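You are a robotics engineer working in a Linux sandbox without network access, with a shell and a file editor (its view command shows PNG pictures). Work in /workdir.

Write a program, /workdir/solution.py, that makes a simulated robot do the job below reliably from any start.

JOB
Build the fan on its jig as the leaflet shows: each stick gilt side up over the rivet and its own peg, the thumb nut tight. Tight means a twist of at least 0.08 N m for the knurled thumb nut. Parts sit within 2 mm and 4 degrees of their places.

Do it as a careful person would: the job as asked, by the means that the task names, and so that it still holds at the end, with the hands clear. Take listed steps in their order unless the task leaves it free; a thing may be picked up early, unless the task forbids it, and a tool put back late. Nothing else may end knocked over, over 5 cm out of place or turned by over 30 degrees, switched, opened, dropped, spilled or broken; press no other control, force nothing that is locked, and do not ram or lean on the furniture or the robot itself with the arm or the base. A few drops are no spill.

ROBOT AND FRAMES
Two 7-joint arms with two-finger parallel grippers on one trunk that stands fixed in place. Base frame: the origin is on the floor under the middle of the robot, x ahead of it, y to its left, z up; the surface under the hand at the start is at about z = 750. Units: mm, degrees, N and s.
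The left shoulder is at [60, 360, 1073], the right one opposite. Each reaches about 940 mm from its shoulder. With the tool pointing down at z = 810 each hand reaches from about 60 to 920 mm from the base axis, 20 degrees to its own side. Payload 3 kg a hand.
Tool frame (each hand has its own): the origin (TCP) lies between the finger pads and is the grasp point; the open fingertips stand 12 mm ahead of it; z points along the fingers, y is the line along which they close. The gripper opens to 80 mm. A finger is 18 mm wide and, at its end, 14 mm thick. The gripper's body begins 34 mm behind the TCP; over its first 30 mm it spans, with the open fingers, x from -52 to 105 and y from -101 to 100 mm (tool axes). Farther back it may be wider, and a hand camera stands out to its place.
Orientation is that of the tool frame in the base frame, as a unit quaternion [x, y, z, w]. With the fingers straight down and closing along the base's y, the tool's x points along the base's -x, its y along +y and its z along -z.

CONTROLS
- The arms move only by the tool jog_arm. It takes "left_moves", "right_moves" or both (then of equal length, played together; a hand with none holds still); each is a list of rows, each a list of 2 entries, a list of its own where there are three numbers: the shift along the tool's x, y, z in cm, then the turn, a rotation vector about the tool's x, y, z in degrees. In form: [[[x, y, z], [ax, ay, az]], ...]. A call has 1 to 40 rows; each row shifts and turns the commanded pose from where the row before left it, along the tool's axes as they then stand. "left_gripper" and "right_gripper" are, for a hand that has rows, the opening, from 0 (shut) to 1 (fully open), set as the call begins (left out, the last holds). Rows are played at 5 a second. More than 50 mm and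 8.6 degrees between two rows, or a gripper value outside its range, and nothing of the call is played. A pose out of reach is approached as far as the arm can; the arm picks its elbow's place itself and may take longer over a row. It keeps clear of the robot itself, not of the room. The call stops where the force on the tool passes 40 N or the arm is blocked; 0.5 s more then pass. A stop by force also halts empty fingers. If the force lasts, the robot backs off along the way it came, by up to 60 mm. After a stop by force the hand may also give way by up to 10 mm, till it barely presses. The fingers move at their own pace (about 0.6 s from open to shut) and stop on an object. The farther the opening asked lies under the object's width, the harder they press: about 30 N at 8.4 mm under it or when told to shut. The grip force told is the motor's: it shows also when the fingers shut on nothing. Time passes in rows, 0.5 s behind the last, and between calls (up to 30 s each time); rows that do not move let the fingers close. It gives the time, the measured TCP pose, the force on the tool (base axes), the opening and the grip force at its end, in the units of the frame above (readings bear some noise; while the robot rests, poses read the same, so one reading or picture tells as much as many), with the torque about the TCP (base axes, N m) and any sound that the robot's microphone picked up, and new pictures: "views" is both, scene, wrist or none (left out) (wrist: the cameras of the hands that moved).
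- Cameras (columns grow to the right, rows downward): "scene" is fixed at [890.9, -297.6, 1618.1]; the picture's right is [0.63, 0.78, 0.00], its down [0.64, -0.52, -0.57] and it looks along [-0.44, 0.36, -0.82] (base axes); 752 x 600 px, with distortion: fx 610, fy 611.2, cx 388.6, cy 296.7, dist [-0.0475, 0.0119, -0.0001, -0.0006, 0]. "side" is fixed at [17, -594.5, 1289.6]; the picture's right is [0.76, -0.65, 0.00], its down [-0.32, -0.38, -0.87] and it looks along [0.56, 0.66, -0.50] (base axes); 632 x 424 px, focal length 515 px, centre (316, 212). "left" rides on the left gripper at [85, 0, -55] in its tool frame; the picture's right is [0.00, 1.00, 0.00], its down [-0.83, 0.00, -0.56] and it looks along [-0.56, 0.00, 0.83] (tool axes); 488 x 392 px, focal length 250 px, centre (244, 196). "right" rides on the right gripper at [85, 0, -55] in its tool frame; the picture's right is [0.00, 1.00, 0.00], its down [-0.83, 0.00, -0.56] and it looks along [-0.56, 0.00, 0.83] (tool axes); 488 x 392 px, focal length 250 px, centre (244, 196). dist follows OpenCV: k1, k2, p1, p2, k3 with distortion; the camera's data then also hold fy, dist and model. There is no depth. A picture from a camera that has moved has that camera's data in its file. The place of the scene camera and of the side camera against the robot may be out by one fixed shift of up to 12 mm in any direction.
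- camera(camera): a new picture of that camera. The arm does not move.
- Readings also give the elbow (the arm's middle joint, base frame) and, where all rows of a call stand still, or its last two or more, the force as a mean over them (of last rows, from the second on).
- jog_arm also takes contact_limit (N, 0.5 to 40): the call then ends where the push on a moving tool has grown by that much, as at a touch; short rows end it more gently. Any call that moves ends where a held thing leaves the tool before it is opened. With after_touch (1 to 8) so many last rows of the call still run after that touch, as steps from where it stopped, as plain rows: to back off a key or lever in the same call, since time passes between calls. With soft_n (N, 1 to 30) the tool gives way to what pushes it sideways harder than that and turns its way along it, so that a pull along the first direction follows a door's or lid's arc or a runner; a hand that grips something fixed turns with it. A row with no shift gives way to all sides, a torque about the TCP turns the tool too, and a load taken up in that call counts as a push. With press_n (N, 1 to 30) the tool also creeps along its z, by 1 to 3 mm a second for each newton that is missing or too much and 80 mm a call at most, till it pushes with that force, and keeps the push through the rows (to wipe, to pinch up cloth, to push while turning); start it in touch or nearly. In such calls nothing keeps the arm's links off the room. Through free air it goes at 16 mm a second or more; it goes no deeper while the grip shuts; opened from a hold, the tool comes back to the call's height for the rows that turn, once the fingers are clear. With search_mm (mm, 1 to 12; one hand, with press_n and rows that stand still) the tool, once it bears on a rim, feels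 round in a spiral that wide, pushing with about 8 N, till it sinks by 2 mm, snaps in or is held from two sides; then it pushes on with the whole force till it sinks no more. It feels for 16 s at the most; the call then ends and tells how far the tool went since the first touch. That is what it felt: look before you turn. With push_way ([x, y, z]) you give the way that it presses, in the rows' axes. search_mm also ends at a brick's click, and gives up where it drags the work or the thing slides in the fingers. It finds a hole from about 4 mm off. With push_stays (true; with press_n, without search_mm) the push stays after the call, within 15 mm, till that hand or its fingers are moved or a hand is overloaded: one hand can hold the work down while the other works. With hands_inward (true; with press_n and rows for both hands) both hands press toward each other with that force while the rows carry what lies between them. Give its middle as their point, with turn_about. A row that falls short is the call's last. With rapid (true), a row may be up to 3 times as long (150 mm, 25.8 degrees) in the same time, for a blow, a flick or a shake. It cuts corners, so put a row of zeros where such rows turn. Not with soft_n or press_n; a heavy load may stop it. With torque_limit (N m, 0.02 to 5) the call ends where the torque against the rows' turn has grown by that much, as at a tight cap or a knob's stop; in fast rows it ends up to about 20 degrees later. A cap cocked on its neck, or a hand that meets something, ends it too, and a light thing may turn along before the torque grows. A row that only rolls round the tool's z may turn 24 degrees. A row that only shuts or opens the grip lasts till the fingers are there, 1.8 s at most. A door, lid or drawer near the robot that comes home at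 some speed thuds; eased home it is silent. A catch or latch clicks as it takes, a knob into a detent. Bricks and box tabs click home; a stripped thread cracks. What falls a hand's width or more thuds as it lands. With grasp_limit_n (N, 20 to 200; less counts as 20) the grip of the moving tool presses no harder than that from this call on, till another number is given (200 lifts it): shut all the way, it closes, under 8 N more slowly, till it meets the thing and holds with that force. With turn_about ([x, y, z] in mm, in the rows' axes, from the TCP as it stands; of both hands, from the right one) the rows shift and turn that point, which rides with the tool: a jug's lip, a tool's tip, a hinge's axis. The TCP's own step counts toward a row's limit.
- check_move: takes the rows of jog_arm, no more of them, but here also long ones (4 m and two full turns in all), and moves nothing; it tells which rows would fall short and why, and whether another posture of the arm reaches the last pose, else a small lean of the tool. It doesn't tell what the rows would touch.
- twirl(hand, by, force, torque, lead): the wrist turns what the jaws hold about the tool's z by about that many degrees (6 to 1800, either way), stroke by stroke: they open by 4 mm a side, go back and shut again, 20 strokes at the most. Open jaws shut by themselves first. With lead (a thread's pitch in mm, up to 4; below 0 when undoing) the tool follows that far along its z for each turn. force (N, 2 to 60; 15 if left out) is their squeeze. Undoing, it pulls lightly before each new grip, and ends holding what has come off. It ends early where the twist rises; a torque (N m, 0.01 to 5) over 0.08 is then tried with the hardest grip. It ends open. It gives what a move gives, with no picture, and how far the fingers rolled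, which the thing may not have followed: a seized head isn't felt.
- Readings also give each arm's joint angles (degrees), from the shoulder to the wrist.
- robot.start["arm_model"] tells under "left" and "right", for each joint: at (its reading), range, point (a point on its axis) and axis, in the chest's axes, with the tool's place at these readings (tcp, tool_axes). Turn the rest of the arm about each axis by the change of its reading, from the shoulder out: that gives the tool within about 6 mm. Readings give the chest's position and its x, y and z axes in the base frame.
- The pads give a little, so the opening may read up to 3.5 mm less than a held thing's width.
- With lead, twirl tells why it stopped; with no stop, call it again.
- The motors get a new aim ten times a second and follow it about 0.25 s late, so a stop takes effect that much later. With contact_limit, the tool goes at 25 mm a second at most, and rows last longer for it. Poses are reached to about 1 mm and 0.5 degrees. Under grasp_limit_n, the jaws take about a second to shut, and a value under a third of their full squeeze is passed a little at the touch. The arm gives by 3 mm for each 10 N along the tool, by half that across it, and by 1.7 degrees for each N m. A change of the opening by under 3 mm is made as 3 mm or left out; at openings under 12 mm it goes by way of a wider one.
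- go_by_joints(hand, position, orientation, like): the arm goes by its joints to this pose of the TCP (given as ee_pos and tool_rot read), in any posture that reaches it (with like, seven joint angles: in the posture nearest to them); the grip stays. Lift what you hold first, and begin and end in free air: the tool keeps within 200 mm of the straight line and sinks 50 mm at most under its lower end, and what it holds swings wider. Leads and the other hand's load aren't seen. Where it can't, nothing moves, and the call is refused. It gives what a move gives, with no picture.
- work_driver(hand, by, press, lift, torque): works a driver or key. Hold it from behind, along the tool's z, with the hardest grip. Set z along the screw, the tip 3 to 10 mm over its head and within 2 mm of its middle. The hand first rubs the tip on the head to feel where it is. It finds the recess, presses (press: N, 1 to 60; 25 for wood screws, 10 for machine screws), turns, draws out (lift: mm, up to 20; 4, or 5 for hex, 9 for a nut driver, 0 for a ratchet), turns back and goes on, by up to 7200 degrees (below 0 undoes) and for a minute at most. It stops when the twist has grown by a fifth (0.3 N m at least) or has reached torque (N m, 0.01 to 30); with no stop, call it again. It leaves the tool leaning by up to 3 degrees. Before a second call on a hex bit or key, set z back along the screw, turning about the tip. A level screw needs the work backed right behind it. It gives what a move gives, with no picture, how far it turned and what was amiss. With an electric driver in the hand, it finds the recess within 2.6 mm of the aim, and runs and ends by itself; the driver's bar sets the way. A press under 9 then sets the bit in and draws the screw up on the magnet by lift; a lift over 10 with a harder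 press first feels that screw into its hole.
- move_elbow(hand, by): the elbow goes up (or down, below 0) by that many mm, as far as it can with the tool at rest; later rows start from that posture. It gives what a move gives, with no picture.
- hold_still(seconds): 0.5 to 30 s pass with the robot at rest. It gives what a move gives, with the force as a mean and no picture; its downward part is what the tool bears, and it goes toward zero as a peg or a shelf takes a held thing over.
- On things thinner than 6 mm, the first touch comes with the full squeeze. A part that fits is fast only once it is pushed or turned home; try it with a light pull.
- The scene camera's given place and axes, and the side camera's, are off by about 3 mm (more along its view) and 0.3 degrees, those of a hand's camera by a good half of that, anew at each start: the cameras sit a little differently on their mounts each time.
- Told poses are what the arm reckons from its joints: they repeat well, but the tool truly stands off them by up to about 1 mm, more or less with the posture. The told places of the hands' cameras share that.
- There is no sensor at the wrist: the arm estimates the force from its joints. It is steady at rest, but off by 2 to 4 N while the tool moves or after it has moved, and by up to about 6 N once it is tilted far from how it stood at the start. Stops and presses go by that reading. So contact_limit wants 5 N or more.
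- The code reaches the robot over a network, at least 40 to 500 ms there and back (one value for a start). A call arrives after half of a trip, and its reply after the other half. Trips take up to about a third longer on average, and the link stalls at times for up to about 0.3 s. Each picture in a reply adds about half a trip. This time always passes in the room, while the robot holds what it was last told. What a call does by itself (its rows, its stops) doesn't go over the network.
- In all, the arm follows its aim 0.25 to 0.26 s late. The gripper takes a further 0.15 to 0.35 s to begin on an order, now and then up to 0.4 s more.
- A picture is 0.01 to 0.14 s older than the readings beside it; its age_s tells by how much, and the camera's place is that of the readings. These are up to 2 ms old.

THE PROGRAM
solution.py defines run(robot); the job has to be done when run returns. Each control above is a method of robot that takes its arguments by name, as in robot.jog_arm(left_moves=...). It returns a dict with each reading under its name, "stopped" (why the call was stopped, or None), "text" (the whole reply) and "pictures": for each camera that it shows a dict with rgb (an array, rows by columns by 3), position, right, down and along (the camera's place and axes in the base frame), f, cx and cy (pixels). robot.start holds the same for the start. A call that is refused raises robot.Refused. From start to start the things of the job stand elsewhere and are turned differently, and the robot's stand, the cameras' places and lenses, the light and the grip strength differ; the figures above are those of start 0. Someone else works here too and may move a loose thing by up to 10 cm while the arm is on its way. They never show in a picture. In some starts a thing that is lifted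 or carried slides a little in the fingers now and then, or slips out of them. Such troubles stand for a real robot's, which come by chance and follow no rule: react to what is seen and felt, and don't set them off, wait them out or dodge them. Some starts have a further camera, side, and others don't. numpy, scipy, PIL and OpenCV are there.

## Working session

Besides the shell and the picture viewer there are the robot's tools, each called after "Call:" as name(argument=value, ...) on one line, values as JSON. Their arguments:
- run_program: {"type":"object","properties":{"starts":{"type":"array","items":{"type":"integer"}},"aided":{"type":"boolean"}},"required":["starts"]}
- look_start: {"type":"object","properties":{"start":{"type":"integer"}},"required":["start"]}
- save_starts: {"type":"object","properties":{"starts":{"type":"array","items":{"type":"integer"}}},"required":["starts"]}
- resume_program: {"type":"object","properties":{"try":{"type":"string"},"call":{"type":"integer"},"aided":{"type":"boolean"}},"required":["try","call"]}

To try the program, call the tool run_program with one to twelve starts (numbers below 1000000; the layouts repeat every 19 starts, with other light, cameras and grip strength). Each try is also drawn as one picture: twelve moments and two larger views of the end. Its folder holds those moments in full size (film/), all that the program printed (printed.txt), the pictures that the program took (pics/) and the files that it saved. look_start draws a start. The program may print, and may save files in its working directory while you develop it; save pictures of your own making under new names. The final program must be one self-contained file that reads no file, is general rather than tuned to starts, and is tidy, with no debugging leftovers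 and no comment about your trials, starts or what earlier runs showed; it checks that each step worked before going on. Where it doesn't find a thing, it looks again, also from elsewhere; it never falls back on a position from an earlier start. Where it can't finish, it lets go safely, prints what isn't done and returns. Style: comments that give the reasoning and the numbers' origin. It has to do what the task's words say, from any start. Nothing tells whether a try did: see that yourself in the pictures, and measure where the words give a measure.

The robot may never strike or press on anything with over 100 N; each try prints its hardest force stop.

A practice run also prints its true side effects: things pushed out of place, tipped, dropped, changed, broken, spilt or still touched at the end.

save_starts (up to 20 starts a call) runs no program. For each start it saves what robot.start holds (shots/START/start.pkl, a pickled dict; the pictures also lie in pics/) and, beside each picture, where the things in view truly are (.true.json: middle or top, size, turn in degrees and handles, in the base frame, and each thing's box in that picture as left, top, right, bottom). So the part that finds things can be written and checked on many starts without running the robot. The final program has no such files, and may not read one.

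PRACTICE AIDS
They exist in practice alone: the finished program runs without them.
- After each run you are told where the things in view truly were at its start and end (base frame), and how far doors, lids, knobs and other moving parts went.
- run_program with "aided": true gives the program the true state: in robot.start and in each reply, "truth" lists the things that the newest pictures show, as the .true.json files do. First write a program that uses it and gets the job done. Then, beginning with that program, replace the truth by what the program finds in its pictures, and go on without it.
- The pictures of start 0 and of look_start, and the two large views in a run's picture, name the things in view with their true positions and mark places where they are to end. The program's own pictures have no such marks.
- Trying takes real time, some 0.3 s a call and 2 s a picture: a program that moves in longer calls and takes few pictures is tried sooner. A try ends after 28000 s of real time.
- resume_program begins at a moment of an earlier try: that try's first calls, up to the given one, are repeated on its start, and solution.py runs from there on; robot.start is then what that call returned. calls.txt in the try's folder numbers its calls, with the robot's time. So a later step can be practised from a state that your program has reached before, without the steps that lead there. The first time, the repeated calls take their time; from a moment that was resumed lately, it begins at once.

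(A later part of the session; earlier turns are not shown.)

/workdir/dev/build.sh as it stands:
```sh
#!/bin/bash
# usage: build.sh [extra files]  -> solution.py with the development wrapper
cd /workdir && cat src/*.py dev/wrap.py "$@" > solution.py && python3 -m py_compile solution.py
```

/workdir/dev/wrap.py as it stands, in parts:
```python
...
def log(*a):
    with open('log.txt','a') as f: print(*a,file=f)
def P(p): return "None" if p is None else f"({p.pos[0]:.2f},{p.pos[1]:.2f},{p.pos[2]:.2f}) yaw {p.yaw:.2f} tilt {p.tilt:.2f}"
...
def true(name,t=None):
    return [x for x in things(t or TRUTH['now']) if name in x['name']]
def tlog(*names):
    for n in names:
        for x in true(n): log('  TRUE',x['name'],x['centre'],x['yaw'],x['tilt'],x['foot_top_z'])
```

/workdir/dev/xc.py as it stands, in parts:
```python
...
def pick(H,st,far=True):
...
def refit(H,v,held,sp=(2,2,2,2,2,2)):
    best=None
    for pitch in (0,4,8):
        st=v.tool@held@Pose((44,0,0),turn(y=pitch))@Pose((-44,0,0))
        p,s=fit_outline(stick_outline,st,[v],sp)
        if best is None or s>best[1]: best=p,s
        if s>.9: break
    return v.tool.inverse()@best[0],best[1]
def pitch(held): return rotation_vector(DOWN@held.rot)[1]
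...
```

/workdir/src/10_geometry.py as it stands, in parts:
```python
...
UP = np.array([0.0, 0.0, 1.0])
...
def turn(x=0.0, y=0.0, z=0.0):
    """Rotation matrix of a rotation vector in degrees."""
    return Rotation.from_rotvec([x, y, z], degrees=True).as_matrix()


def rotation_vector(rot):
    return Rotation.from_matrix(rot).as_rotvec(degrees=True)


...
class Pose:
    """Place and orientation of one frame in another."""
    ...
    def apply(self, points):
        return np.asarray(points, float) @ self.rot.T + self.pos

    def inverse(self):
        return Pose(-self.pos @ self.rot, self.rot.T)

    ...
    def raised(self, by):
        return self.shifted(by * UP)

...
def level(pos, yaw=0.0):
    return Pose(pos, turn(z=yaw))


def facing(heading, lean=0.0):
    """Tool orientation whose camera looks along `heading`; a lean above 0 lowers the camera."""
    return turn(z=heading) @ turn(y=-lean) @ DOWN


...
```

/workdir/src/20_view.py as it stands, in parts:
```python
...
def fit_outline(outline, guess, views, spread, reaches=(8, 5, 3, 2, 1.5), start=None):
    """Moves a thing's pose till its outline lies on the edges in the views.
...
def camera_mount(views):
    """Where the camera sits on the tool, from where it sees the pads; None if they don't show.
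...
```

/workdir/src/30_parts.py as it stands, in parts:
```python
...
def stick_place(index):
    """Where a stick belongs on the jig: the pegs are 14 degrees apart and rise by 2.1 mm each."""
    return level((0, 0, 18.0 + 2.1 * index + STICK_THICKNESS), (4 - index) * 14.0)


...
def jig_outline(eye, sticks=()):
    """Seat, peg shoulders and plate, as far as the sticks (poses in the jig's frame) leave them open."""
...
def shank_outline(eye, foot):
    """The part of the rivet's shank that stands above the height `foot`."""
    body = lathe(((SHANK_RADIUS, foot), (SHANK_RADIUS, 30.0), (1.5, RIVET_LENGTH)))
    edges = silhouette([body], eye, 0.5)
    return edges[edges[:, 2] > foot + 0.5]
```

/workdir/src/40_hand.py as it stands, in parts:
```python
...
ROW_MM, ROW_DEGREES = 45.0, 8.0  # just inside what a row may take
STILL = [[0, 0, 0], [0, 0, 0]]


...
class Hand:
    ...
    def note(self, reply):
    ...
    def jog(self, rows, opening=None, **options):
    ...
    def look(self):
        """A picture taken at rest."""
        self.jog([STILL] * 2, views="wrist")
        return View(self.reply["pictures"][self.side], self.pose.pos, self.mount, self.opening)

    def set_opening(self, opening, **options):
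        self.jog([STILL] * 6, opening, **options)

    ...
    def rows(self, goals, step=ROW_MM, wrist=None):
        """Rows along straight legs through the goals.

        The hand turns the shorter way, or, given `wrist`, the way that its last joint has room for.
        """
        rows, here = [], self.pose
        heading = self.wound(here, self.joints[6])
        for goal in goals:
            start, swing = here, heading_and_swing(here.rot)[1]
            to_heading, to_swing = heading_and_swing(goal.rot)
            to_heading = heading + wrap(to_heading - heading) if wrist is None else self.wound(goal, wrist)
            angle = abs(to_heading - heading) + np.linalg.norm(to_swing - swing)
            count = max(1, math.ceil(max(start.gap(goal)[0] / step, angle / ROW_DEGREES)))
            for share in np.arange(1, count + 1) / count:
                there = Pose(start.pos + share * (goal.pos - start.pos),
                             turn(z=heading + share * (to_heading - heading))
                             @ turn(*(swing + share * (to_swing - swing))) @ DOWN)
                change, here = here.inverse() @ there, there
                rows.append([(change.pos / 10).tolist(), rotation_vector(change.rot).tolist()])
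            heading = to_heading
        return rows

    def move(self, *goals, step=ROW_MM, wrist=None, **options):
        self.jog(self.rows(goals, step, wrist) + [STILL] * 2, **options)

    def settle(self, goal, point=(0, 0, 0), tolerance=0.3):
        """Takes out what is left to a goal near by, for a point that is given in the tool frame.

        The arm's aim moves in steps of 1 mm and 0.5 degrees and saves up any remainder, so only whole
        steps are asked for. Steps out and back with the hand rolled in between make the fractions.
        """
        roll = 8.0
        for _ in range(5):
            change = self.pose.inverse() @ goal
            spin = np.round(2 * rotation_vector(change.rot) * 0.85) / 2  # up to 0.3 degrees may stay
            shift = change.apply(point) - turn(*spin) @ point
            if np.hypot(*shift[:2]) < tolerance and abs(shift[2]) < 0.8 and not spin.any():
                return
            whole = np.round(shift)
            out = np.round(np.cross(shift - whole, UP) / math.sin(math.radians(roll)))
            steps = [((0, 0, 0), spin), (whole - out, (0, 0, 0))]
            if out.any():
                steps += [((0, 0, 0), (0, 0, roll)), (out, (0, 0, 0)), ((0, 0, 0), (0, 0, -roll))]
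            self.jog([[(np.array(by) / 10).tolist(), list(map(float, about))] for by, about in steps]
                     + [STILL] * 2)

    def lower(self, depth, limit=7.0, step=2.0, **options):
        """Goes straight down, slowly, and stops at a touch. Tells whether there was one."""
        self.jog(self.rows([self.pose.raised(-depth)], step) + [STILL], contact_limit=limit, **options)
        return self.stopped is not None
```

```bash
cd /workdir && grep -E "^(TRIAL|RIVET|placed|BUILT)" runs/011_start3/log.txt | cut -c1-190; tail -2 runs/011_start3/calls.txt | cut -c1-200
```

```text
RIVET touch True err (-0.52,0.24,-0.43) yaw 0.10 tilt 0.46
TRIAL 0 7 settle 10.0 (-0.30,0.04,4.57) yaw 0.47 tilt 0.22 [ -0.43   0.25 -21.56] touch False pivot -0.1 now [-0.4   0.58  4.28] 0.97
placed (-0.04,0.59,1.24) yaw 0.06 tilt 0.23 0.9733333333333334
TRIAL 1 12 settle 9.9 (-0.46,0.14,5.16) yaw 0.07 tilt 0.22 [ -0.15  -0.12 -19.87] touch False pivot 0.4 now [-0.53  0.47  4.18] 0.94
placed (-1.12,0.57,1.61) yaw -0.20 tilt 0.47 0.9493087557603687
TRIAL 2 16 settle 5.9 (-0.10,-0.24,4.46) yaw 0.08 tilt 0.25 [  0.36   0.42 -18.54] touch False pivot 0.1 now [-0.27  0.88  3.35] 0.93
placed (0.44,0.90,0.54) yaw -0.28 tilt 0.24 0.9733333333333334
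TRIAL 3 20 settle 4.0 (-0.08,-0.15,5.01) yaw -0.03 tilt 0.19 [ 0.79  0.05 -8.59] touch True pivot 5.5 now [-0.47  0.44 14.91] 0.96
placed (-0.87,0.65,0.78) yaw -0.32 tilt 0.34 0.963302752293578
TRIAL 4 24 settle 9.9 (-0.26,0.73,4.69) yaw -0.08 tilt 0.11 [-0.17  0.43 -8.23] touch True pivot 4.4 now [-0.07  0.86 12.13] 0.97
placed (0.02,0.59,12.43) yaw -0.35 tilt 6.52 0.9634703196347032
TRIAL 5 28 settle 0.0 (-0.43,0.17,4.22) yaw -0.27 tilt 0.13 [-0.33  0.2  -3.58] touch True pivot 1.1 now [-1.1   0.45 12.88] 0.94
placed (-0.92,0.86,0.97) yaw -0.30 tilt 0.13 0.9493087557603687
TRIAL 6 32 settle 4.0 (-0.29,0.14,4.09) yaw -0.22 tilt 0.16 [-0.37  0.09 -9.41] touch False pivot 0.3 now [-0.1   0.28  4.22] 0.93
placed (-0.31,0.23,-0.62) yaw -0.27 tilt 0.19 0.9454545454545454
TRIAL 7 36 settle 10.1 (-0.10,-0.68,4.27) yaw 0.28 tilt 0.09 [ 0.25 -0.63 -7.05] touch False pivot 1.3 now [ 0.25 -0.7   4.74] 0.97
placed (0.35,-0.71,4.39) yaw 0.30 tilt 2.67 0.9727272727272728
TRIAL 8 40 settle 10.0 (-0.04,-0.25,4.81) yaw 0.16 tilt 0.06 [-0.15  0.69 -3.3 ] touch False pivot -0.1 now [-0.4   0.72  5.59] 0.94
placed (-0.00,0.35,-0.34) yaw -0.49 tilt 0.33 0.9508928571428571
BUILT (412.86,50.27,760.31) yaw 0.08 tilt 0.15
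196 377.6 s jog_arm
197 381.0 s jog_arm
```

```bash
cd /workdir && python3 - <<'EOF'
L=open('runs/011_start3/log.txt').read().split('\n')
for i,l in enumerate(L):
    if l.startswith('TRIAL') and l[6] in '013478':
        j=i
        while not L[j].startswith('rivet'): j-=1
        for k in range(j,i+1):
            if 'look' not in L[k]: print(L[k][:128].replace(' gf ',' g').replace('    ',' '))
EOF
```

```text
rivet (-0.25,0.14,14.00) yaw -0.00 tilt 0.01 0.6119402985074627
 l t=55.7 [437.9  87.3 817.3] h 55.6 sw [ 0.81 -0.43] w 13.5 g33.0 f [ 2.1  0.4 -2.6] q7 99.8 
 l t=57.7 [437.6  87.1 817. ] h 55.5 sw [ 0.81 -0.43] w 13.5 g33.3 f [ 1.6 -0.8 -1.2] q7 99.6 
 l t=59.7 [438.5  86.9 816.8] h 56.2 sw [ 0.76 -0.28] w 13.5 g33.2 f [ 1.4 -0.4  0.1] q7 100.0 
 l t=61.6 [438.   87.3 816.6] h 55.5 sw [ 0.76 -0.27] w 13.5 g33.3 f [ 1.1 -0.1 -0.4] q7 99.3 
 l t=63.6 [437.5  87.3 817. ] h 56.1 sw [ 0.82 -0.17] w 13.5 g33.0 f [ 0.4  1.2 -1.8] q7 99.5 
 l t=65.7 [437.6  87.3 816.9] h 56.3 sw [ 0.82 -0.18] w 13.5 g33.0 f [ 1.6  1.  -1. ] q7 99.5 
 l t=69.3 [437.5  87.2 790.8] h 56.1 sw [ 0.66 -0.22] w 13.5 g33.0 f [2.4 0.2 0.9] q7 101.3 
 l t=70.3 [437.5  87.2 790.8] h 56.1 sw [ 0.66 -0.22] w 13.5 g33.3 f [2.5 0.3 0.8] q7 101.2 
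TRIAL 0 7 settle 10.0 (-0.30,0.04,4.57) yaw 0.47 tilt 0.22 [ -0.43   0.25 -21.56] touch False pivot -0.1 now [-0.4   0.58  4.28]
rivet (-0.53,0.07,14.00) yaw -0.00 tilt 0.01 0.9696969696969697
 r t=100.3 [444.9  80.  817.4] h 42.1 sw [-0.38 -0.35] w 13.5 g33.2 f [ 0.   0.7 -1.4] q7 22.1 
 r t=102.2 [445.7  79.8 817.5] h 41.5 sw [-0.38 -0.35] w 13.5 g33.1 f [ 0.3 -0.3 -1.8] q7 22.5 
 r t=104.2 [444.7  79.4 817.5] h 41.3 sw [-0.34 -0.24] w 13.5 g33.3 f [ 1.4 -1.3  0.6] q7 22.5 
 r t=106.2 [445.5  81.  817.7] h 41.8 sw [-0.23 -0.28] w 13.5 g32.6 f [0.5 0.2 0. ] q7 22.0 
 r t=108.2 [445.3  79.4 816.2] h 41.9 sw [-0.34 -0.24] w 13.5 g32.5 f [-0.7  0.5  0.3] q7 21.8 
 r t=110.2 [444.9  79.9 817.7] h 41.8 sw [-0.34 -0.24] w 13.5 g32.3 f [-0.8  0.  -1.6] q7 22.6 
 r t=113.6 [445.3  79.9 792.7] h 41.8 sw [-0.23 -0.28] w 13.5 g32.8 f [1.  0.4 0.1] q7 23.7 
 r t=114.5 [445.2  79.9 792.7] h 41.8 sw [-0.19 -0.17] w 13.5 g32.9 f [1.1 0.3 0.7] q7 23.7 
TRIAL 1 12 settle 9.9 (-0.46,0.14,5.16) yaw 0.07 tilt 0.22 [ -0.15  -0.12 -19.87] touch False pivot 0.4 now [-0.53  0.47  4.18] 
rivet (-0.64,0.26,14.00) yaw -0.00 tilt 0.00 0.9701492537313433
 r t=180.6 [455.7  61.9 817.5] h 13.7 sw [ 0.17 -0.48] w 13.5 g33.2 f [ 1.1 -0.4 -1.5] q7 3.6 
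 r t=182.6 [454.9  61.2 817.2] h 13.9 sw [ 0.17 -0.48] w 13.5 g33.0 f [-0.3 -1.3 -0.3] q7 3.1 
 r t=184.6 [455.5  61.5 817.9] h 13.9 sw [ 0.06 -0.47] w 13.5 g33.2 f [ 0.7 -0.3 -1.5] q7 3.5 
 r t=187.0 [456.3  61.9 804.3] h 13.9 sw [ 0.06 -0.47] w 13.5 g32.6 f [ 0.3 -1.7  0.1] q7 2.6 stopped in row 9 (right hand)
 r t=188.0 [455.4  61.7 804.7] h 13.9 sw [ 0.06 -0.47] w 13.5 g33.0 f [ 0.1 -1.6  0.1] q7 2.6 
TRIAL 3 20 settle 4.0 (-0.08,-0.15,5.01) yaw -0.03 tilt 0.19 [ 0.79  0.05 -8.59] touch True pivot 5.5 now [-0.47  0.44 14.91] 0.
rivet (0.01,0.46,14.01) yaw 0.00 tilt 0.00 0.8507462686567164
 r t=212.4 [456.1  51.6 817. ] h -0.1 sw [-0.11 -0.11] w 13.5 g33.1 f [ 0.3 -1.4 -0.9] q7 14.9 
 r t=214.4 [456.8  50.5 816.7] h -0.3 sw [-0.11 -0.23] w 13.5 g32.6 f [ 0.4 -0.7 -0.5] q7 15.2 
 r t=216.4 [456.3  51.2 817.1] h -0.3 sw [-0.11 -0.11] w 13.5 g33.1 f [ 1.  -0.2 -0.1] q7 15.1 
 r t=218.4 [456.6  51.3 815.9] h -0.3 sw [ 0.   -0.34] w 13.5 g32.7 f [ 0.2 -0.7  0.2] q7 15.4 
 r t=220.4 [456.   50.5 816.9] h -0.3 sw [-0.11 -0.34] w 13.5 g33.2 f [-1.3 -0.6 -0.8] q7 15.1 
 r t=222.3 [456.3  51.6 816.8] h -0.3 sw [-0.11 -0.23] w 13.5 g32.9 f [-0.4 -0.6  0.8] q7 14.9 
 r t=225.0 [456.4  51.3 803.8] h -0.3 sw [-0.11 -0.11] w 13.5 g33.2 f [0.6 1.6 0.9] q7 14.5 stopped in row 10 (right hand):
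 r t=226.0 [456.4  51.3 803.8] h -0.3 sw [-0.11 -0.11] w 13.5 g33.4 f [0.5 1.9 0.5] q7 14.5 
TRIAL 4 24 settle 9.9 (-0.26,0.73,4.69) yaw -0.08 tilt 0.11 [-0.17  0.43 -8.23] touch True pivot 4.4 now [-0.07  0.86 12.13] 0.9
rivet (-0.64,0.67,14.00) yaw -0.00 tilt 0.00 0.9482758620689655
 l t=320.1 [444.7  21.5 817.6] h -41.7 sw [-0.2   0.54] w 13.5 g32.6 f [ 0.9 -0.5 -0.9] q7 23.6 
 l t=322.1 [446.   21.3 817.4] h -41.8 sw [-0.21 -0.08] w 13.5 g33.0 f [ 1.5 -0.7 -1.2] q7 23.6 
 l t=324.1 [445.2  21.3 817.3] h -41.5 sw [-0.15  0.07] w 13.5 g32.6 f [ 1.3 -0.1 -1. ] q7 23.7 
 l t=326.1 [445.7  21.4 817.4] h -41.9 sw [-0.25  0.02] w 13.5 g32.2 f [ 1.1 -0.4 -0.2] q7 23.1 
 l t=328.0 [444.8  21.6 817.1] h -41.9 sw [-0.25  0.02] w 13.5 g32.6 f [ 0.3  0.7 -0.3] q7 23.1 
 l t=330.2 [445.   21.  817.4] h -41.5 sw [-0.11 -0.04] w 13.5 g33.0 f [0.  1.8 0.3] q7 24.2 
 l t=332.4 [445.3  20.8 806. ] h -41.5 sw [-0.15  0.07] w 13.5 g32.3 f [0.5 1.3 4.9] q7 25.4 
 l t=333.4 [445.2  20.8 806. ] h -41.5 sw [-0.08  0.21] w 13.5 g33.2 f [0.7 1.2 4.8] q7 25.3 
TRIAL 7 36 settle 10.1 (-0.10,-0.68,4.27) yaw 0.28 tilt 0.09 [ 0.25 -0.63 -7.05] touch False pivot 1.3 now [ 0.25 -0.7   4.74] 0
rivet (-0.24,0.39,14.00) yaw -0.00 tilt 0.00 0.9591836734693877
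 r t=359.4 [437.3  13.9 817.8] h -55.8 sw [ 0.02 -1.02] w 13.5 g33.1 f [1.1 0.6 0. ] q7 105.2 
 r t=361.4 [437.9  13.8 818.6] h -55.9 sw [ 0.11 -0.46] w 13.5 g33.0 f [0.9 0.4 0.4] q7 104.3 
 r t=363.4 [436.9  14.1 819.1] h -55.9 sw [ 0.06 -0.36] w 13.5 g33.6 f [ 1.1  0.6 -1.1] q7 104.3 
 r t=365.4 [437.9  13.6 818.8] h -55.9 sw [ 0.07 -0.87] w 13.5 g33.6 f [-1.   0.1  1.4] q7 104.8 
 r t=367.4 [436.9  14.  818.7] h -56.1 sw [-0.03 -0.67] w 13.5 g33.2 f [ 0.4  1.4 -0.3] q7 103.2 
 r t=369.4 [437.4  13.7 818.8] h -55.7 sw [-0.04 -0.67] w 13.5 g33.0 f [-1.4  0.3 -0.4] q7 102.8 
 r t=371.3 [438.1  14.3 810.6] h -55.7 sw [ 0.17 -0.56] w 13.2 g33.4 f [-1.5 -0.4  5. ] q7 102.7 
 r t=372.3 [438.2  14.3 810.6] h -55.7 sw [ 0.17 -0.56] w 13.2 g33.2 f [-1.5 -0.1  4.8] q7 102.7 
TRIAL 8 40 settle 10.0 (-0.04,-0.25,4.81) yaw 0.16 tilt 0.06 [-0.15  0.69 -3.3 ] touch False pivot -0.1 now [-0.4   0.72  5.59] 
```

```bash
cd /workdir && cat > dev/x2.py <<'EOF'
def run(robot):
    L,Rr=Hand(robot,'left'),Hand(robot,'right')
    Hand.note=_note
    H=Rr
    L.move(Pose((450,400,1000),facing(0)),wrist=-45)
    H.move(Pose((455,60,850),facing(14)),wrist=-45); H.jog([STILL]*5)
    rng=np.random.default_rng(1)
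    def r(x=0,y=0,z=0,a=0,b=0,c=0): return [[x/10,y/10,z/10],[a,b,c]]
    S=[STILL]*1
    def test(name,make,n=14):
        H.jog([r(z=-4),r(z=2),r(z=1),r(z=1)]+S)
        out=[];tot=np.zeros(2);p00=H.pose
        for k in range(n):
            p0=H.pose; want,rows=make(tot); tot+=want
            H.jog(rows+S); c=p00.inverse()@H.pose; out.append(np.r_[want,c.pos[:2]-tot,c.pos[2],rotation_vector(c.rot)[2]])
        o=np.array(out); log(name,'step err sd',np.diff(o[:,2:4],axis=0).std(0)); log(o.T)
    def ints(tot): return np.clip(rng.integers(-1,2,2)-np.round(tot/3),-1,1)
    def A(tot):
        w=ints(tot); return w,[r(*w)]
    def B(tot):
        w=ints(tot); return w,[r(*w,-4),r(z=2),r(z=1),r(z=1)]
    def B2(tot):
        w=ints(tot); return w,[r(*w,-10),STILL,r(z=4),r(z=3),r(z=2),r(z=1)]
    def C(tot):
        o=rng.integers(-3,4,2); w=np.array([-o[1],o[0]])*math.sin(math.radians(8))
        return w,[r(*-o,-4),r(c=8),r(*o),r(c=-8),STILL,r(z=2),r(z=1),r(z=1)]
    test('plain',A);test('from above 4',B);test('from above 10',B2);test('detour',C)
    out=[]
    for k in range(8):
        H.jog([r(*ints(np.zeros(2)),-24),STILL,r(z=2),r(z=1),r(z=1)]+S); p0=H.pose; o=[]
        for j in range(4):
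            H.jog([r(z=2),r(z=2),r(z=1)]+S,contact_limit=7); o+=list((p0.inverse()@H.pose).pos[:2])
        out.append(o)
    log('descents'); log(np.array(out))
EOF
dev/build.sh dev/x2.py; cat > dev/num.py <<'EOF'
import re,sys
for l in open(sys.argv[1]):
    l=l.rstrip()
    if l.lstrip().startswith('['): print(' '.join(f'{float(x):5.1f}' for x in re.findall(r'-?\d+\.\d*',l)))
    elif 't=' not in l: print(l[:100])
EOF
```

```text
(no output)
```

Call:
run_program(starts=[3], aided=true)

```text
start 3: the program ran to its end; ended at 169 s after 103 calls; force stops 0; side effects: none; picture: runs/012_start3/film.png
truly, at the start (base frame, mm): fan jig middle [493.0, 50.0, 780.0], turned -90.0 degrees; fan rivet middle [350.0, 96.0, 775.0], turned -46.0 degrees; fan guard stick middle [373.0, 347.0, 770.0], turned 90.0 degrees; red fan stick middle [538.0, -246.0, 770.0], turned -90.0 degrees; orange fan stick middle [503.0, 347.0, 770.0], turned 90.0 degrees; yellow fan stick middle [343.0, -246.0, 770.0], turned -90.0 degrees; green fan stick middle [603.0, -246.0, 770.0], turned -90.0 degrees; teal fan stick middle [438.0, 347.0, 770.0], turned 90.0 degrees; blue fan stick middle [408.0, -246.0, 770.0], turned -90.0 degrees; purple fan stick middle [568.0, 347.0, 770.0], turned 90.0 degrees; fan guard stick middle [473.0, -246.0, 770.0], turned -90.0 degrees; knurled thumb nut middle [321.0, 207.0, 766.0], turned 154.0 degrees; fan leaflet middle [782.0, 14.0, 883.0], turned -93.0 degrees; fan kit board middle [468.0, 50.0, 759.0], turned -90.0 degrees
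truly, at the end (base frame, mm): fan jig middle [493.0, 50.0, 780.0], turned -90.0 degrees; fan rivet middle [350.0, 96.0, 775.0], turned -46.0 degrees; fan guard stick middle [373.0, 347.0, 770.0], turned 90.0 degrees; red fan stick middle [538.0, -246.0, 770.0], turned -90.0 degrees; orange fan stick middle [503.0, 347.0, 770.0], turned 90.0 degrees; yellow fan stick middle [343.0, -246.0, 770.0], turned -90.0 degrees; green fan stick middle [603.0, -246.0, 770.0], turned -90.0 degrees; teal fan stick middle [438.0, 347.0, 770.0], turned 90.0 degrees; blue fan stick middle [408.0, -246.0, 770.0], turned -90.0 degrees; purple fan stick middle [568.0, 347.0, 770.0], turned 90.0 degrees; fan guard stick middle [473.0, -246.0, 770.0], turned -90.0 degrees; knurled thumb nut middle [321.0, 207.0, 766.0], turned 154.0 degrees; fan kit board middle [468.0, 50.0, 759.0], turned -90.0 degrees; fan leaflet middle [782.0, 14.0, 883.0], turned -93.0 degrees; petal sieve middle [441.0, 189.0, 436.0], turned -90.0 degrees
```

```bash
cd /workdir && python3 dev/num.py runs/012_start3/log.txt
```

```text
plain step err sd [0.21 0.27]
  0.0   1.0  -1.0   1.0  -1.0   1.0  -1.0  -1.0   0.0  -1.0   1.0   1.0   1.0   0.0
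  0.0   1.0  -1.0   1.0  -1.0   0.0   1.0   0.0   0.0  -1.0   1.0   0.0  -1.0   1.0
 -0.0   0.1  -0.0  -0.0  -0.1  -0.3   0.2  -0.1  -0.1  -0.1  -0.1   0.1  -0.1   0.0
 -0.0  -0.1  -0.0  -0.3   0.2  -0.2  -0.2  -0.0  -0.0   0.3  -0.0  -0.3  -0.3  -0.1
 -0.2  -0.3  -0.2  -0.3  -0.2  -0.1  -0.3  -0.3  -0.3  -0.2  -0.4  -0.4  -0.1  -0.2
  0.0   0.0   0.0   0.0   0.0   0.0   0.0   0.0   0.0   0.0   0.0   0.0   0.0   0.0
from above 4 step err sd [0.23 0.31]
 -1.0  -1.0   1.0   0.0   1.0   0.0  -1.0  -1.0   1.0  -1.0   1.0  -1.0   0.0   1.0
 -1.0   0.0  -1.0   1.0  -1.0   0.0   1.0  -1.0   1.0   1.0   1.0   1.0  -1.0  -1.0
 -0.3  -0.6  -0.4  -0.4  -0.4  -0.4  -0.6  -0.3  -0.0  -0.5  -0.2  -0.3  -0.5  -0.6
  0.1   0.3   0.1   0.2  -0.2  -0.2   0.4   0.4   0.1   0.4   0.1   0.2  -0.1   0.3
 -0.3   0.3   0.1   0.0  -0.2   0.0  -0.3  -0.4   0.1  -0.2  -0.4  -0.2  -0.1  -0.6
  0.0   0.0   0.0   0.0   0.0   0.0   0.0   0.0   0.0   0.0   0.0   0.0   0.0   0.0
from above 10 step err sd [0.27 0.23]
  1.0  -1.0   0.0  -1.0   0.0   0.0   0.0   1.0   0.0   1.0   1.0  -1.0   0.0   1.0
 -1.0   1.0   0.0  -1.0   0.0   1.0   0.0   1.0  -1.0   0.0   0.0  -1.0   0.0   1.0
 -0.1   0.3   0.3   0.1   0.1   0.1   0.1   0.3   0.1   0.4   0.6   0.2   0.2   0.8
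 -0.3  -0.2  -0.3  -0.4  -0.2  -0.1  -0.3   0.1  -0.2  -0.1  -0.1  -0.1  -0.5  -0.0
  0.2   0.2   0.2   0.6  -0.2   0.9   0.5   0.4   0.1   0.6   0.3   0.5   0.1   0.1
  0.0   0.0   0.0   0.0   0.0   0.0   0.0   0.0   0.0   0.0   0.0   0.0   0.0   0.0
detour step err sd [0.26 0.16]
 -0.1   0.3  -0.3   0.0   0.0  -0.3   0.3  -0.3  -0.1  -0.3   0.3  -0.3   0.3   0.4
 -0.3   0.3  -0.1   0.1   0.1   0.4  -0.4   0.0  -0.4   0.3   0.4   0.0  -0.1   0.0
 -0.3  -0.3   0.0  -0.1   0.1   0.1  -0.4  -0.1  -0.2   0.0  -0.0  -0.5  -0.3  -0.2
  0.2   0.4   0.2   0.4   0.1   0.1   0.1   0.0  -0.0   0.0  -0.1   0.2   0.2   0.3
 -0.3  -0.4  -0.1  -0.2   0.3   0.4  -0.1   0.3   0.4   0.3  -0.1   0.3   0.2   0.1
  0.1   0.1   0.0   0.0   0.2   0.2   0.1   0.0   0.0   0.0   0.2   0.0  -0.1   0.1
descents
  0.4   0.2   0.1  -0.0  -0.1  -0.1   0.1  -0.6
 -0.1   0.1  -0.1   0.0  -0.5  -0.2  -0.4  -0.5
  0.5   0.1  -0.1   0.1  -0.7  -0.1  -0.4  -0.5
 -0.2   0.0  -0.3   0.2  -0.5  -0.1  -0.3  -0.4
 -0.1  -0.1  -0.2  -0.2  -0.3  -0.2   0.1   0.3
  0.3  -0.1  -0.1  -0.4   0.0   0.0   0.1  -0.3
 -0.1   0.1  -0.1  -0.1  -0.4  -0.3  -0.2   0.4
 -0.0  -0.2  -0.1  -0.4  -0.2  -0.3   0.1   0.1
```

```bash
cd /workdir && python3 - <<'EOF'
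s=open('src/40_hand.py').read()
a=s.index('    def settle');b=s.index('    def lower')
s=s[:a]+'''    def nudge(self, shift, spin=(0, 0, 0)):
        """A small move in the tool's axes, true to a tenth of a millimetre across the fingers.

        The arm's aim moves in steps of 1 mm and 0.5 degrees and saves up any remainder, so only whole
        steps are asked for. Steps out and back, with the hand rolled in between, make the fractions.
        """
        whole, roll, none = np.round(shift), 8.0, np.zeros(3)
        out = np.round(np.cross(shift - whole, UP) / math.sin(math.radians(roll)))
        rows = [row(none, spin), row(whole - out)]
        if out.any():
            rows += [row(none, roll * UP), row(out), row(none, -roll * UP)]
        self.jog(rows + [STILL] * 2)

    def settle(self, goal, point=(0, 0, 0), rounds=2):
        """Takes out what is left to a goal near by, for a point that is given in the tool frame.

        Each landing scatters by 0.2 mm about the aim, so the n-th reading counts for one n-th.
        """
        for count in range(1, rounds + 1):
            change = self.pose.inverse() @ goal
            spin = np.round(2 * rotation_vector(change.rot) / count) / 2
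            shift = (change.apply(point) - point) / count + point - turn(*spin) @ point
            if np.any(np.abs(shift) > (0.1, 0.1, 0.5)) or spin.any():
                self.nudge(shift, spin)

    def advance(self, depth, limit=7.0, **options):
        """Goes along the fingers, slowly, and stops at a touch. Tells whether there was one."""
        depth = round(depth)
        self.jog([row((0, 0, 2))] * (depth // 2) + [row((0, 0, depth % 2)), STILL], contact_limit=limit,
                 **options)
        return self.stopped is not None

'''+s[b:]
s=s.replace('''STILL = [[0, 0, 0], [0, 0, 0]]
''','''

def row(shift=(0, 0, 0), spin=(0, 0, 0)):
    return [[float(mm) / 10 for mm in shift], [float(degrees) for degrees in spin]]


STILL = row()
''').replace("rows.append([(change.pos / 10).tolist(), rotation_vector(change.rot).tolist()])","rows.append(row(change.pos, rotation_vector(change.rot)))")
open('src/40_hand.py','w').write(s)
EOF
awk '{print}' runs/011_start3/calls.txt | sed -n '66,80p'; grep -n "^placed" runs/011_start3/log.txt | head -3; grep -B3 "^placed" runs/011_start3/log.txt | grep " t=" | cut -c1-60 | sed -n 5,6p
cat > dev/x5.py <<'EOF'
def run(robot):
    L,Rr=Hand(robot,'left'),Hand(robot,'right')
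    jig=level((413,50.4,760.4))
    L.move(L.pose.raised(100),Pose((450,350,1000),facing(0)),wrist=-45)
    H=Rr
    st0=level((343,-246,772),-90)@Pose((-81.5,0,0))
    st0,held=pick(H,st0)
    i=3
    Z=lambda z:row((0,0,z))
    cross=lambda a:[row((0,a,0)),row((0,-a,0)),row((0,-a,0)),row((0,a,0)),row((a,0,0)),row((-a,0,0)),row((-a,0,0)),row((a,0,0))]
    for dx,dy in [(0,0),(.4,0),(-.4,0),(0,.4),(0,-.4),(.8,0),(-.8,0),(0,.8),(0,-.8),(.6,.6),(-.6,-.6),(.6,-.6),(-.6,.6),(0,0)]:
        place=jig@stick_place(i)
        hov=Pose((*place.apply((0,-25,0))[:2],jig.pos[2]+53),place.rot)
        H.move(H.pose.raised(max(0,hov.pos[2]+9-H.pose.pos[2])),hov@held.inverse(),wrist=-45)
        v=H.look(); held,s=refit(H,v,held); log('held',P(held),pitch(held),s)
        cov=[stick_place(k) for k in range(i)]+[jig.inverse()@v.tool@held]
        jig,s=fit_outline(lambda e:jig_outline(e,cov),jig,[v],(3,3,1.5,.1,.1,1)); log('jig',P(jig),s)
        riv,s=fit_outline(lambda e:shank_outline(e,18),jig@Pose((0,0,14)),[v],(.7,.7,.05,.05,.05,.05),(3,2,1.5)); log('rivet',P(jig.inverse()@riv),s)
        tip=level(riv.apply((0,0,32)),place.yaw)
        above=tip@Pose((dx,dy,4.5))
        H.move(above@held.inverse()); H.settle(above@held.inverse(),held.pos); e0=(tip.inverse()@H.pose@held).pos
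        H.advance(e0[2]+3); e1=(tip.inverse()@H.pose@held).pos
        t=H.advance(6); e2=(tip.inverse()@H.pose@held).pos
        v=H.look(); h2,s=refit(H,v,held); pv=pitch(h2)-pitch(held); now=(tip.inverse()@v.tool@h2).pos
        log('TRIAL',v.n,(dx,dy),e0,e1,e2,'touch',t,'pivot',round(pv,1),'now',now,round(s,2))
        if now[2]>e2[2]+1 or pv>1 or t or e2[2]>-8:
            for a in (1,2):
                H.jog(cross(a)+[STILL]); t=H.advance(2); e2=(tip.inverse()@H.pose@held).pos
                v=H.look(); h3,s=refit(H,v,h2); now=(tip.inverse()@v.tool@h3).pos
                log('   DITHER',a,v.n,e2,'touch',t,'pivot',round(pitch(h3)-pitch(held),1),'now',now,round(s,2),true('rivet')[0]['tilt'] if true('rivet') else None); h2=h3
                if now[2]<-8: break
        held=h2
        H.jog([Z(-3)]*6+[STILL])
        if abs(pitch(held))>2:
            g=st0@held.inverse()
            H.move(H.pose.raised(20),g.raised(60),g.raised(8),wrist=-45); H.lower(7); H.set_opening(30)
            st0,held=pick(H,st0)
    H.move(H.pose.raised(40))
EOF
dev/build.sh dev/xc.py dev/x5.py
```

```text
66 127.8 s jog_arm
67 129.1 s jog_arm
68 131.1 s jog_arm
69 133.2 s jog_arm
70 134.6 s jog_arm
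71 136.0 s jog_arm
72 139.0 s jog_arm
73 140.0 s jog_arm
74 141.3 s jog_arm
75 143.2 s jog_arm
76 145.2 s jog_arm
77 147.2 s jog_arm
78 150.4 s jog_arm
79 151.4 s jog_arm
80 153.6 s jog_arm
66:placed (-0.04,0.59,1.24) yaw 0.06 tilt 0.23 0.9733333333333334
103:placed (-1.12,0.57,1.61) yaw -0.20 tilt 0.47 0.9493087557603687
134:placed (0.44,0.90,0.54) yaw -0.28 tilt 0.24 0.9733333333333334
    l t=155.2 [451.6  71.6 833.9] h 28.0 sw [ 0.25 -0.42] w 
    l t=156.2 [451.6  71.6 833.8] h 28.0 sw [ 0.25 -0.42] w 
```

Call:
resume_program(try="runs/011_start3", call=82, aided=true)

```text
start 3: the program ran to its end; ended at 615 s after 257 calls; force stops 0; side effects: fan stick3 is still touched; picture: runs/013_start3/film.png
truly, at the start (base frame, mm): fan jig middle [493.0, 50.0, 780.0], turned -90.0 degrees; fan rivet middle [350.0, 96.0, 775.0], turned -46.0 degrees; fan guard stick middle [373.0, 347.0, 770.0], turned 90.0 degrees; red fan stick middle [538.0, -246.0, 770.0], turned -90.0 degrees; orange fan stick middle [503.0, 347.0, 770.0], turned 90.0 degrees; yellow fan stick middle [343.0, -246.0, 770.0], turned -90.0 degrees; green fan stick middle [603.0, -246.0, 770.0], turned -90.0 degrees; teal fan stick middle [438.0, 347.0, 770.0], turned 90.0 degrees; blue fan stick middle [408.0, -246.0, 770.0], turned -90.0 degrees; purple fan stick middle [568.0, 347.0, 770.0], turned 90.0 degrees; fan guard stick middle [473.0, -246.0, 770.0], turned -90.0 degrees; knurled thumb nut middle [321.0, 207.0, 766.0], turned 154.0 degrees; fan leaflet middle [782.0, 14.0, 883.0], turned -93.0 degrees; fan kit board middle [468.0, 50.0, 759.0], turned -90.0 degrees
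truly, at the end (base frame, mm): fan jig middle [493.0, 50.0, 780.0], turned -90.0 degrees; fan rivet middle [414.0, 51.0, 789.0], turned 0.0 degrees; fan guard stick middle [459.0, 119.0, 779.0], turned 56.0 degrees; red fan stick middle [474.0, 105.0, 781.0], turned 42.0 degrees; orange fan stick middle [486.0, 89.0, 783.0], turned 28.0 degrees; yellow fan stick middle [493.0, 71.0, 852.0], turned 14.0 degrees; green fan stick middle [603.0, -246.0, 770.0], turned -90.0 degrees; teal fan stick middle [438.0, 347.0, 770.0], turned 90.0 degrees; blue fan stick middle [408.0, -246.0, 770.0], turned -90.0 degrees; purple fan stick middle [568.0, 347.0, 770.0], turned 90.0 degrees; fan guard stick middle [473.0, -246.0, 770.0], turned -90.0 degrees; knurled thumb nut middle [321.0, 207.0, 766.0], turned 154.0 degrees; fan kit board middle [468.0, 50.0, 759.0], turned -90.0 degrees; fan leaflet middle [782.0, 14.0, 883.0], turned -93.0 degrees
```

```bash
cd /workdir && d=$(ls -d runs/013*); head -2 $d/log.txt | cut -c1-80; grep -E "^(TRIAL|   DITHER|rivet)" $d/log.txt | cut -c1-170
```

```text
    l t=156.2 [451.7  71.5 833.5] h 28.0 sw [ 0.25 -0.42] w 26.4 gf 0.0 f [ 0.1 
    r t=156.2 [ 450.5 -349.5 1000.2] h 0.2 sw [-0.12 -0.23] w 26.4 gf 0.0 f [ 0.
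rivet (-0.71,0.38,14.00) yaw 0.00 tilt 0.00 1.0
TRIAL 4 (0, 0) [-0.08 -0.1   4.31] [ 0.33 -0.01 -2.69] [ 0.18 -0.16 -7.52] touch False pivot 2.3 now [ 0.21 -0.25 -6.16] 0.96
   DITHER 1 5 [ 0.26  0.23 -9.03] touch False pivot 4.6 now [ 0.45  0.03 -6.23] 0.95 0
   DITHER 2 6 [ 0.65  0.44 -9.7 ] touch False pivot 5.4 now [ 0.88  0.3  -6.18] 0.94 0
rivet (-0.17,0.27,14.00) yaw -0.00 tilt 0.01 1.0
TRIAL 9 (0.4, 0) [0.44 0.18 4.9 ] [ 0.32  0.11 -3.5 ] [ 0.34  0.21 -9.3 ] touch False pivot 0.2 now [ 1.    0.25 -9.39] 0.94
rivet (-0.02,0.34,14.00) yaw -0.00 tilt 0.00 0.9696969696969697
TRIAL 11 (-0.4, 0) [-0.24  0.4   4.43] [-0.46  0.44 -2.17] [ 0.    0.64 -8.67] touch False pivot 0.1 now [-0.06  0.56 -8.44] 0.95
rivet (-0.15,0.29,14.00) yaw -0.00 tilt 0.00 0.9848484848484849
TRIAL 13 (0, 0.4) [-0.33  0.05  4.19] [-0.19  0.22 -2.61] [ 0.13  0.24 -8.51] touch False pivot 0.2 now [ 0.52  0.19 -8.26] 0.95
rivet (0.01,0.25,14.00) yaw -0.00 tilt 0.00 0.9104477611940298
TRIAL 15 (0, -0.4) [ 0.56 -0.21  5.32] [ 0.29 -0.04 -3.08] [ 0.36 -0.14 -8.02] touch False pivot 3.6 now [ 0.42 -0.17 -5.94] 0.94
   DITHER 1 16 [ 0.59 -0.01 -9.21] touch False pivot 5.3 now [ 0.74 -0.04 -5.92] 0.93 0
   DITHER 2 17 [ 0.8  -0.07 -9.28] touch True pivot 5.5 now [ 0.97  0.   -5.78] 0.93 1
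rivet (0.20,0.26,14.01) yaw 0.00 tilt 0.00 0.9104477611940298
TRIAL 20 (0.8, 0) [0.85 0.11 4.55] [ 0.61  0.37 -3.25] [ 0.36  0.43 -7.77] touch False pivot 3.0 now [ 0.3   0.41 -5.74] 0.94
   DITHER 1 21 [ 0.64  0.35 -8.68] touch True pivot 4.7 now [ 0.76  0.38 -5.67] 0.96 1
   DITHER 2 22 [ 0.63  0.34 -8.87] touch False pivot 4.8 now [ 0.76  0.43 -5.8 ] 0.94 1
rivet (-0.03,0.36,14.00) yaw 0.00 tilt 0.01 0.9701492537313433
TRIAL 25 (-0.8, 0) [-0.63  0.18  4.61] [-0.79  0.43 -3.4 ] [-0.89  0.45 -9.7 ] touch False pivot 0.1 now [-0.96  0.33 -9.5 ] 0.96
rivet (0.12,0.24,14.00) yaw -0.00 tilt 0.00 0.9402985074626866
TRIAL 27 (0, 0.8) [0.29 0.71 4.3 ] [ 0.41  0.47 -2.8 ] [ 0.72  0.91 -7.42] touch False pivot 3.3 now [ 0.79  0.82 -5.32] 0.96
   DITHER 1 28 [ 0.54  0.18 -9.19] touch False pivot 5.4 now [ 0.75  0.33 -5.85] 0.94 1
   DITHER 2 29 [ 0.92  0.5  -9.39] touch False pivot 5.5 now [ 1.3   0.61 -6.03] 0.94 1
rivet (0.23,0.24,14.00) yaw -0.00 tilt 0.00 0.9850746268656716
TRIAL 32 (0, -0.8) [ 0.24 -0.74  4.57] [ 0.09 -0.82 -3.83] [ 0.53 -0.31 -8.16] touch False pivot 4.0 now [ 0.6  -0.45 -5.8 ] 0.94
   DITHER 1 33 [ 0.48 -0.4  -8.96] touch False pivot 5.2 now [ 0.67 -0.66 -5.77] 0.94 1
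   DITHER 2 34 [ 0.47 -0.16 -9.34] touch False pivot 5.5 now [ 0.64 -0.41 -5.84] 0.95 1
rivet (0.12,0.26,14.00) yaw 0.00 tilt 0.00 0.9701492537313433
TRIAL 37 (0.6, 0.6) [0.57 0.74 3.79] [ 0.91  0.03 -3.11] [ 0.65  0.3  -7.72] touch False pivot 3.5 now [ 0.64  0.3  -5.5 ] 0.94
   DITHER 1 38 [ 0.51  0.54 -9.32] touch False pivot 5.4 now [ 0.72  0.51 -6.02] 0.95 1
   DITHER 2 39 [ 0.84  0.65 -9.31] touch False pivot 5.6 now [ 1.23  0.69 -5.91] 0.96 2
rivet (-0.04,0.15,14.00) yaw 0.00 tilt 0.01 0.9090909090909091
TRIAL 42 (-0.6, -0.6) [-0.42 -0.99  3.86] [-0.78 -1.2  -3.14] [-0.27 -0.63 -7.27] touch False pivot 3.1 now [-0.39 -0.64 -5.38] 0.98
   DITHER 1 43 [-0.12 -0.53 -8.98] touch False pivot 5.2 now [ 0.06 -0.6  -5.7 ] 0.94 0
   DITHER 2 44 [ 0.03 -0.38 -9.34] touch False pivot 5.4 now [ 0.13 -0.42 -5.86] 0.98 1
rivet (0.09,0.35,14.00) yaw 0.00 tilt 0.01 0.9393939393939394
TRIAL 47 (0.6, -0.6) [ 0.52 -0.58  4.85] [ 0.99 -0.8  -3.65] [ 0.6  -0.59 -8.18] touch False pivot 4.6 now [ 0.6  -0.88 -5.23] 0.94
   DITHER 1 48 [ 1.05 -0.5  -8.87] touch False pivot 5.3 now [ 1.22 -0.7  -5.36] 0.94 2
   DITHER 2 49 [ 0.84 -0.56 -8.75] touch True pivot 5.4 now [ 1.13 -0.73 -5.18] 0.93 2
rivet (0.16,0.28,14.00) yaw 0.00 tilt 0.00 1.0
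TRIAL 52 (-0.6, 0.6) [-0.33  0.1   5.14] [-0.41  0.22 -2.66] [-0.38  0.32 -9.16] touch False pivot 0.0 now [-0.39  0.35 -9.01] 0.97
rivet (0.05,0.28,14.00) yaw 0.00 tilt 0.00 0.9701492537313433
TRIAL 54 (0, 0) [0.29 0.2  4.82] [ 0.34  0.03 -3.18] [ 0.46  0.09 -9.87] touch False pivot 0.2 now [ 1.37  0.07 -9.94] 0.94
```

```bash
cd /workdir && cat > dev/x6.py <<'EOF'
def short(H):
    return [l for l in H.reply['text'].split('\n') if not any(l.startswith(k) for k in ('right_','chest','left_elbow','left_joint','left_tool','left_ee','left_width'))]
def run(robot):
    L,Rr=Hand(robot,'left'),Hand(robot,'right')
    jig=level((413,50.4,760))
    H=L
    nut=level((321,207,760))
    hd=-30
    H.move(Pose(nut.pos+(0,0,150),facing(hd)),Pose(nut.pos+(0,0,55),facing(hd)),wrist=-45,opening=45)
    v=H.look(); H.mount=camera_mount([v]); log('mount',H.mount); v=H.look()
    nut,s=fit_outline(nut_outline,nut,[v],(3,3,.3,.1,.1,.1)); log('nut',P(nut),s)
    g=Pose(nut.apply((0,0,14.5)),facing(hd))
    H.move(g.raised(16)); H.settle(g.raised(16)); H.advance(16); H.look()
    H.set_opening(0,grasp_limit_n=60); log(short(H))
    held=H.pose.inverse()@nut
    goal=Pose(jig.apply((0,0,46+14.5)),facing(hd))
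    H.move(g.raised(60),(goal@Pose((-30,0,0))).raised(8)); v=H.look()
    p,s=fit_outline(nut_outline,v.tool@held,[v],(1,1,.3,.3,.3,.1),(4,2,1.5)); log('held',P(held),P(v.tool.inverse()@p),s)
    cov=[stick_place(k) for k in range(9)]
    jig,s=fit_outline(lambda e:jig_outline(e,cov),jig,[v],(3,3,1.5,.1,.1,1)); log('jig',P(jig),s)
    riv,s=fit_outline(lambda e:shank_outline(e,23),jig@Pose((0,0,14)),[v],(.7,.7,.05,.05,.05,.05),(3,2,1.5)); log('rivet',P(jig.inverse()@riv),s)
    tip=riv@Pose((0,0,32))
    goal=Pose(tip.pos-facing(hd)@held.pos,facing(hd))
    H.move(goal.raised(3)); H.settle(goal.raised(3),held.pos); log('err',P(tip.inverse()@H.pose@held)); H.look()
    t=H.advance(10,limit=5); log('touch',t,P(tip.inverse()@H.pose@held),short(H)); H.look(); tlog('nut','rivet')
    for k in range(4):
        H.note(robot.twirl(hand='left',by=720,lead=0.8,torque=0.12)); log(short(H)); H.look(); tlog('nut','rivet','jig')
    H.move(H.pose.raised(40)); H.look()
EOF
dev/build.sh dev/xc.py dev/x6.py
```

```text
(no output)
```

Call:
resume_program(try="runs/011_start3", call=197, aided=true)

```text
start 3: the program ran to its end; ended at 589 s after 27 calls; force stops 0; side effects: none; picture: runs/014_start3/film.png
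truly, at the start (base frame, mm): fan jig middle [493.0, 50.0, 780.0], turned -90.0 degrees; fan rivet middle [350.0, 96.0, 775.0], turned -46.0 degrees; fan guard stick middle [373.0, 347.0, 770.0], turned 90.0 degrees; red fan stick middle [538.0, -246.0, 770.0], turned -90.0 degrees; orange fan stick middle [503.0, 347.0, 770.0], turned 90.0 degrees; yellow fan stick middle [343.0, -246.0, 770.0], turned -90.0 degrees; green fan stick middle [603.0, -246.0, 770.0], turned -90.0 degrees; teal fan stick middle [438.0, 347.0, 770.0], turned 90.0 degrees; blue fan stick middle [408.0, -246.0, 770.0], turned -90.0 degrees; purple fan stick middle [568.0, 347.0, 770.0], turned 90.0 degrees; fan guard stick middle [473.0, -246.0, 770.0], turned -90.0 degrees; knurled thumb nut middle [321.0, 207.0, 766.0], turned 154.0 degrees; fan leaflet middle [782.0, 14.0, 883.0], turned -93.0 degrees; fan kit board middle [468.0, 50.0, 759.0], turned -90.0 degrees
truly, at the end (base frame, mm): fan jig middle [493.0, 50.0, 780.0], turned -90.0 degrees; fan rivet middle [413.0, 50.0, 789.0], turned -4.0 degrees; fan guard stick middle [458.0, 118.0, 779.0], turned 56.0 degrees; red fan stick middle [473.0, 105.0, 781.0], turned 42.0 degrees; orange fan stick middle [485.0, 89.0, 783.0], turned 28.0 degrees; yellow fan stick middle [492.0, 70.0, 785.0], turned 14.0 degrees; green fan stick middle [494.0, 51.0, 787.0], turned 0.0 degrees; teal fan stick middle [492.0, 31.0, 789.0], turned -14.0 degrees; blue fan stick middle [484.0, 12.0, 791.0], turned -28.0 degrees; purple fan stick middle [473.0, -4.0, 793.0], turned -42.0 degrees; fan guard stick middle [458.0, -17.0, 795.0], turned -56.0 degrees; knurled thumb nut middle [413.0, 50.0, 805.0], turned -100.0 degrees; fan kit board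 middle [468.0, 50.0, 759.0], turned -90.0 degrees; fan leaflet middle [782.0, 14.0, 883.0], turned -93.0 degrees
```

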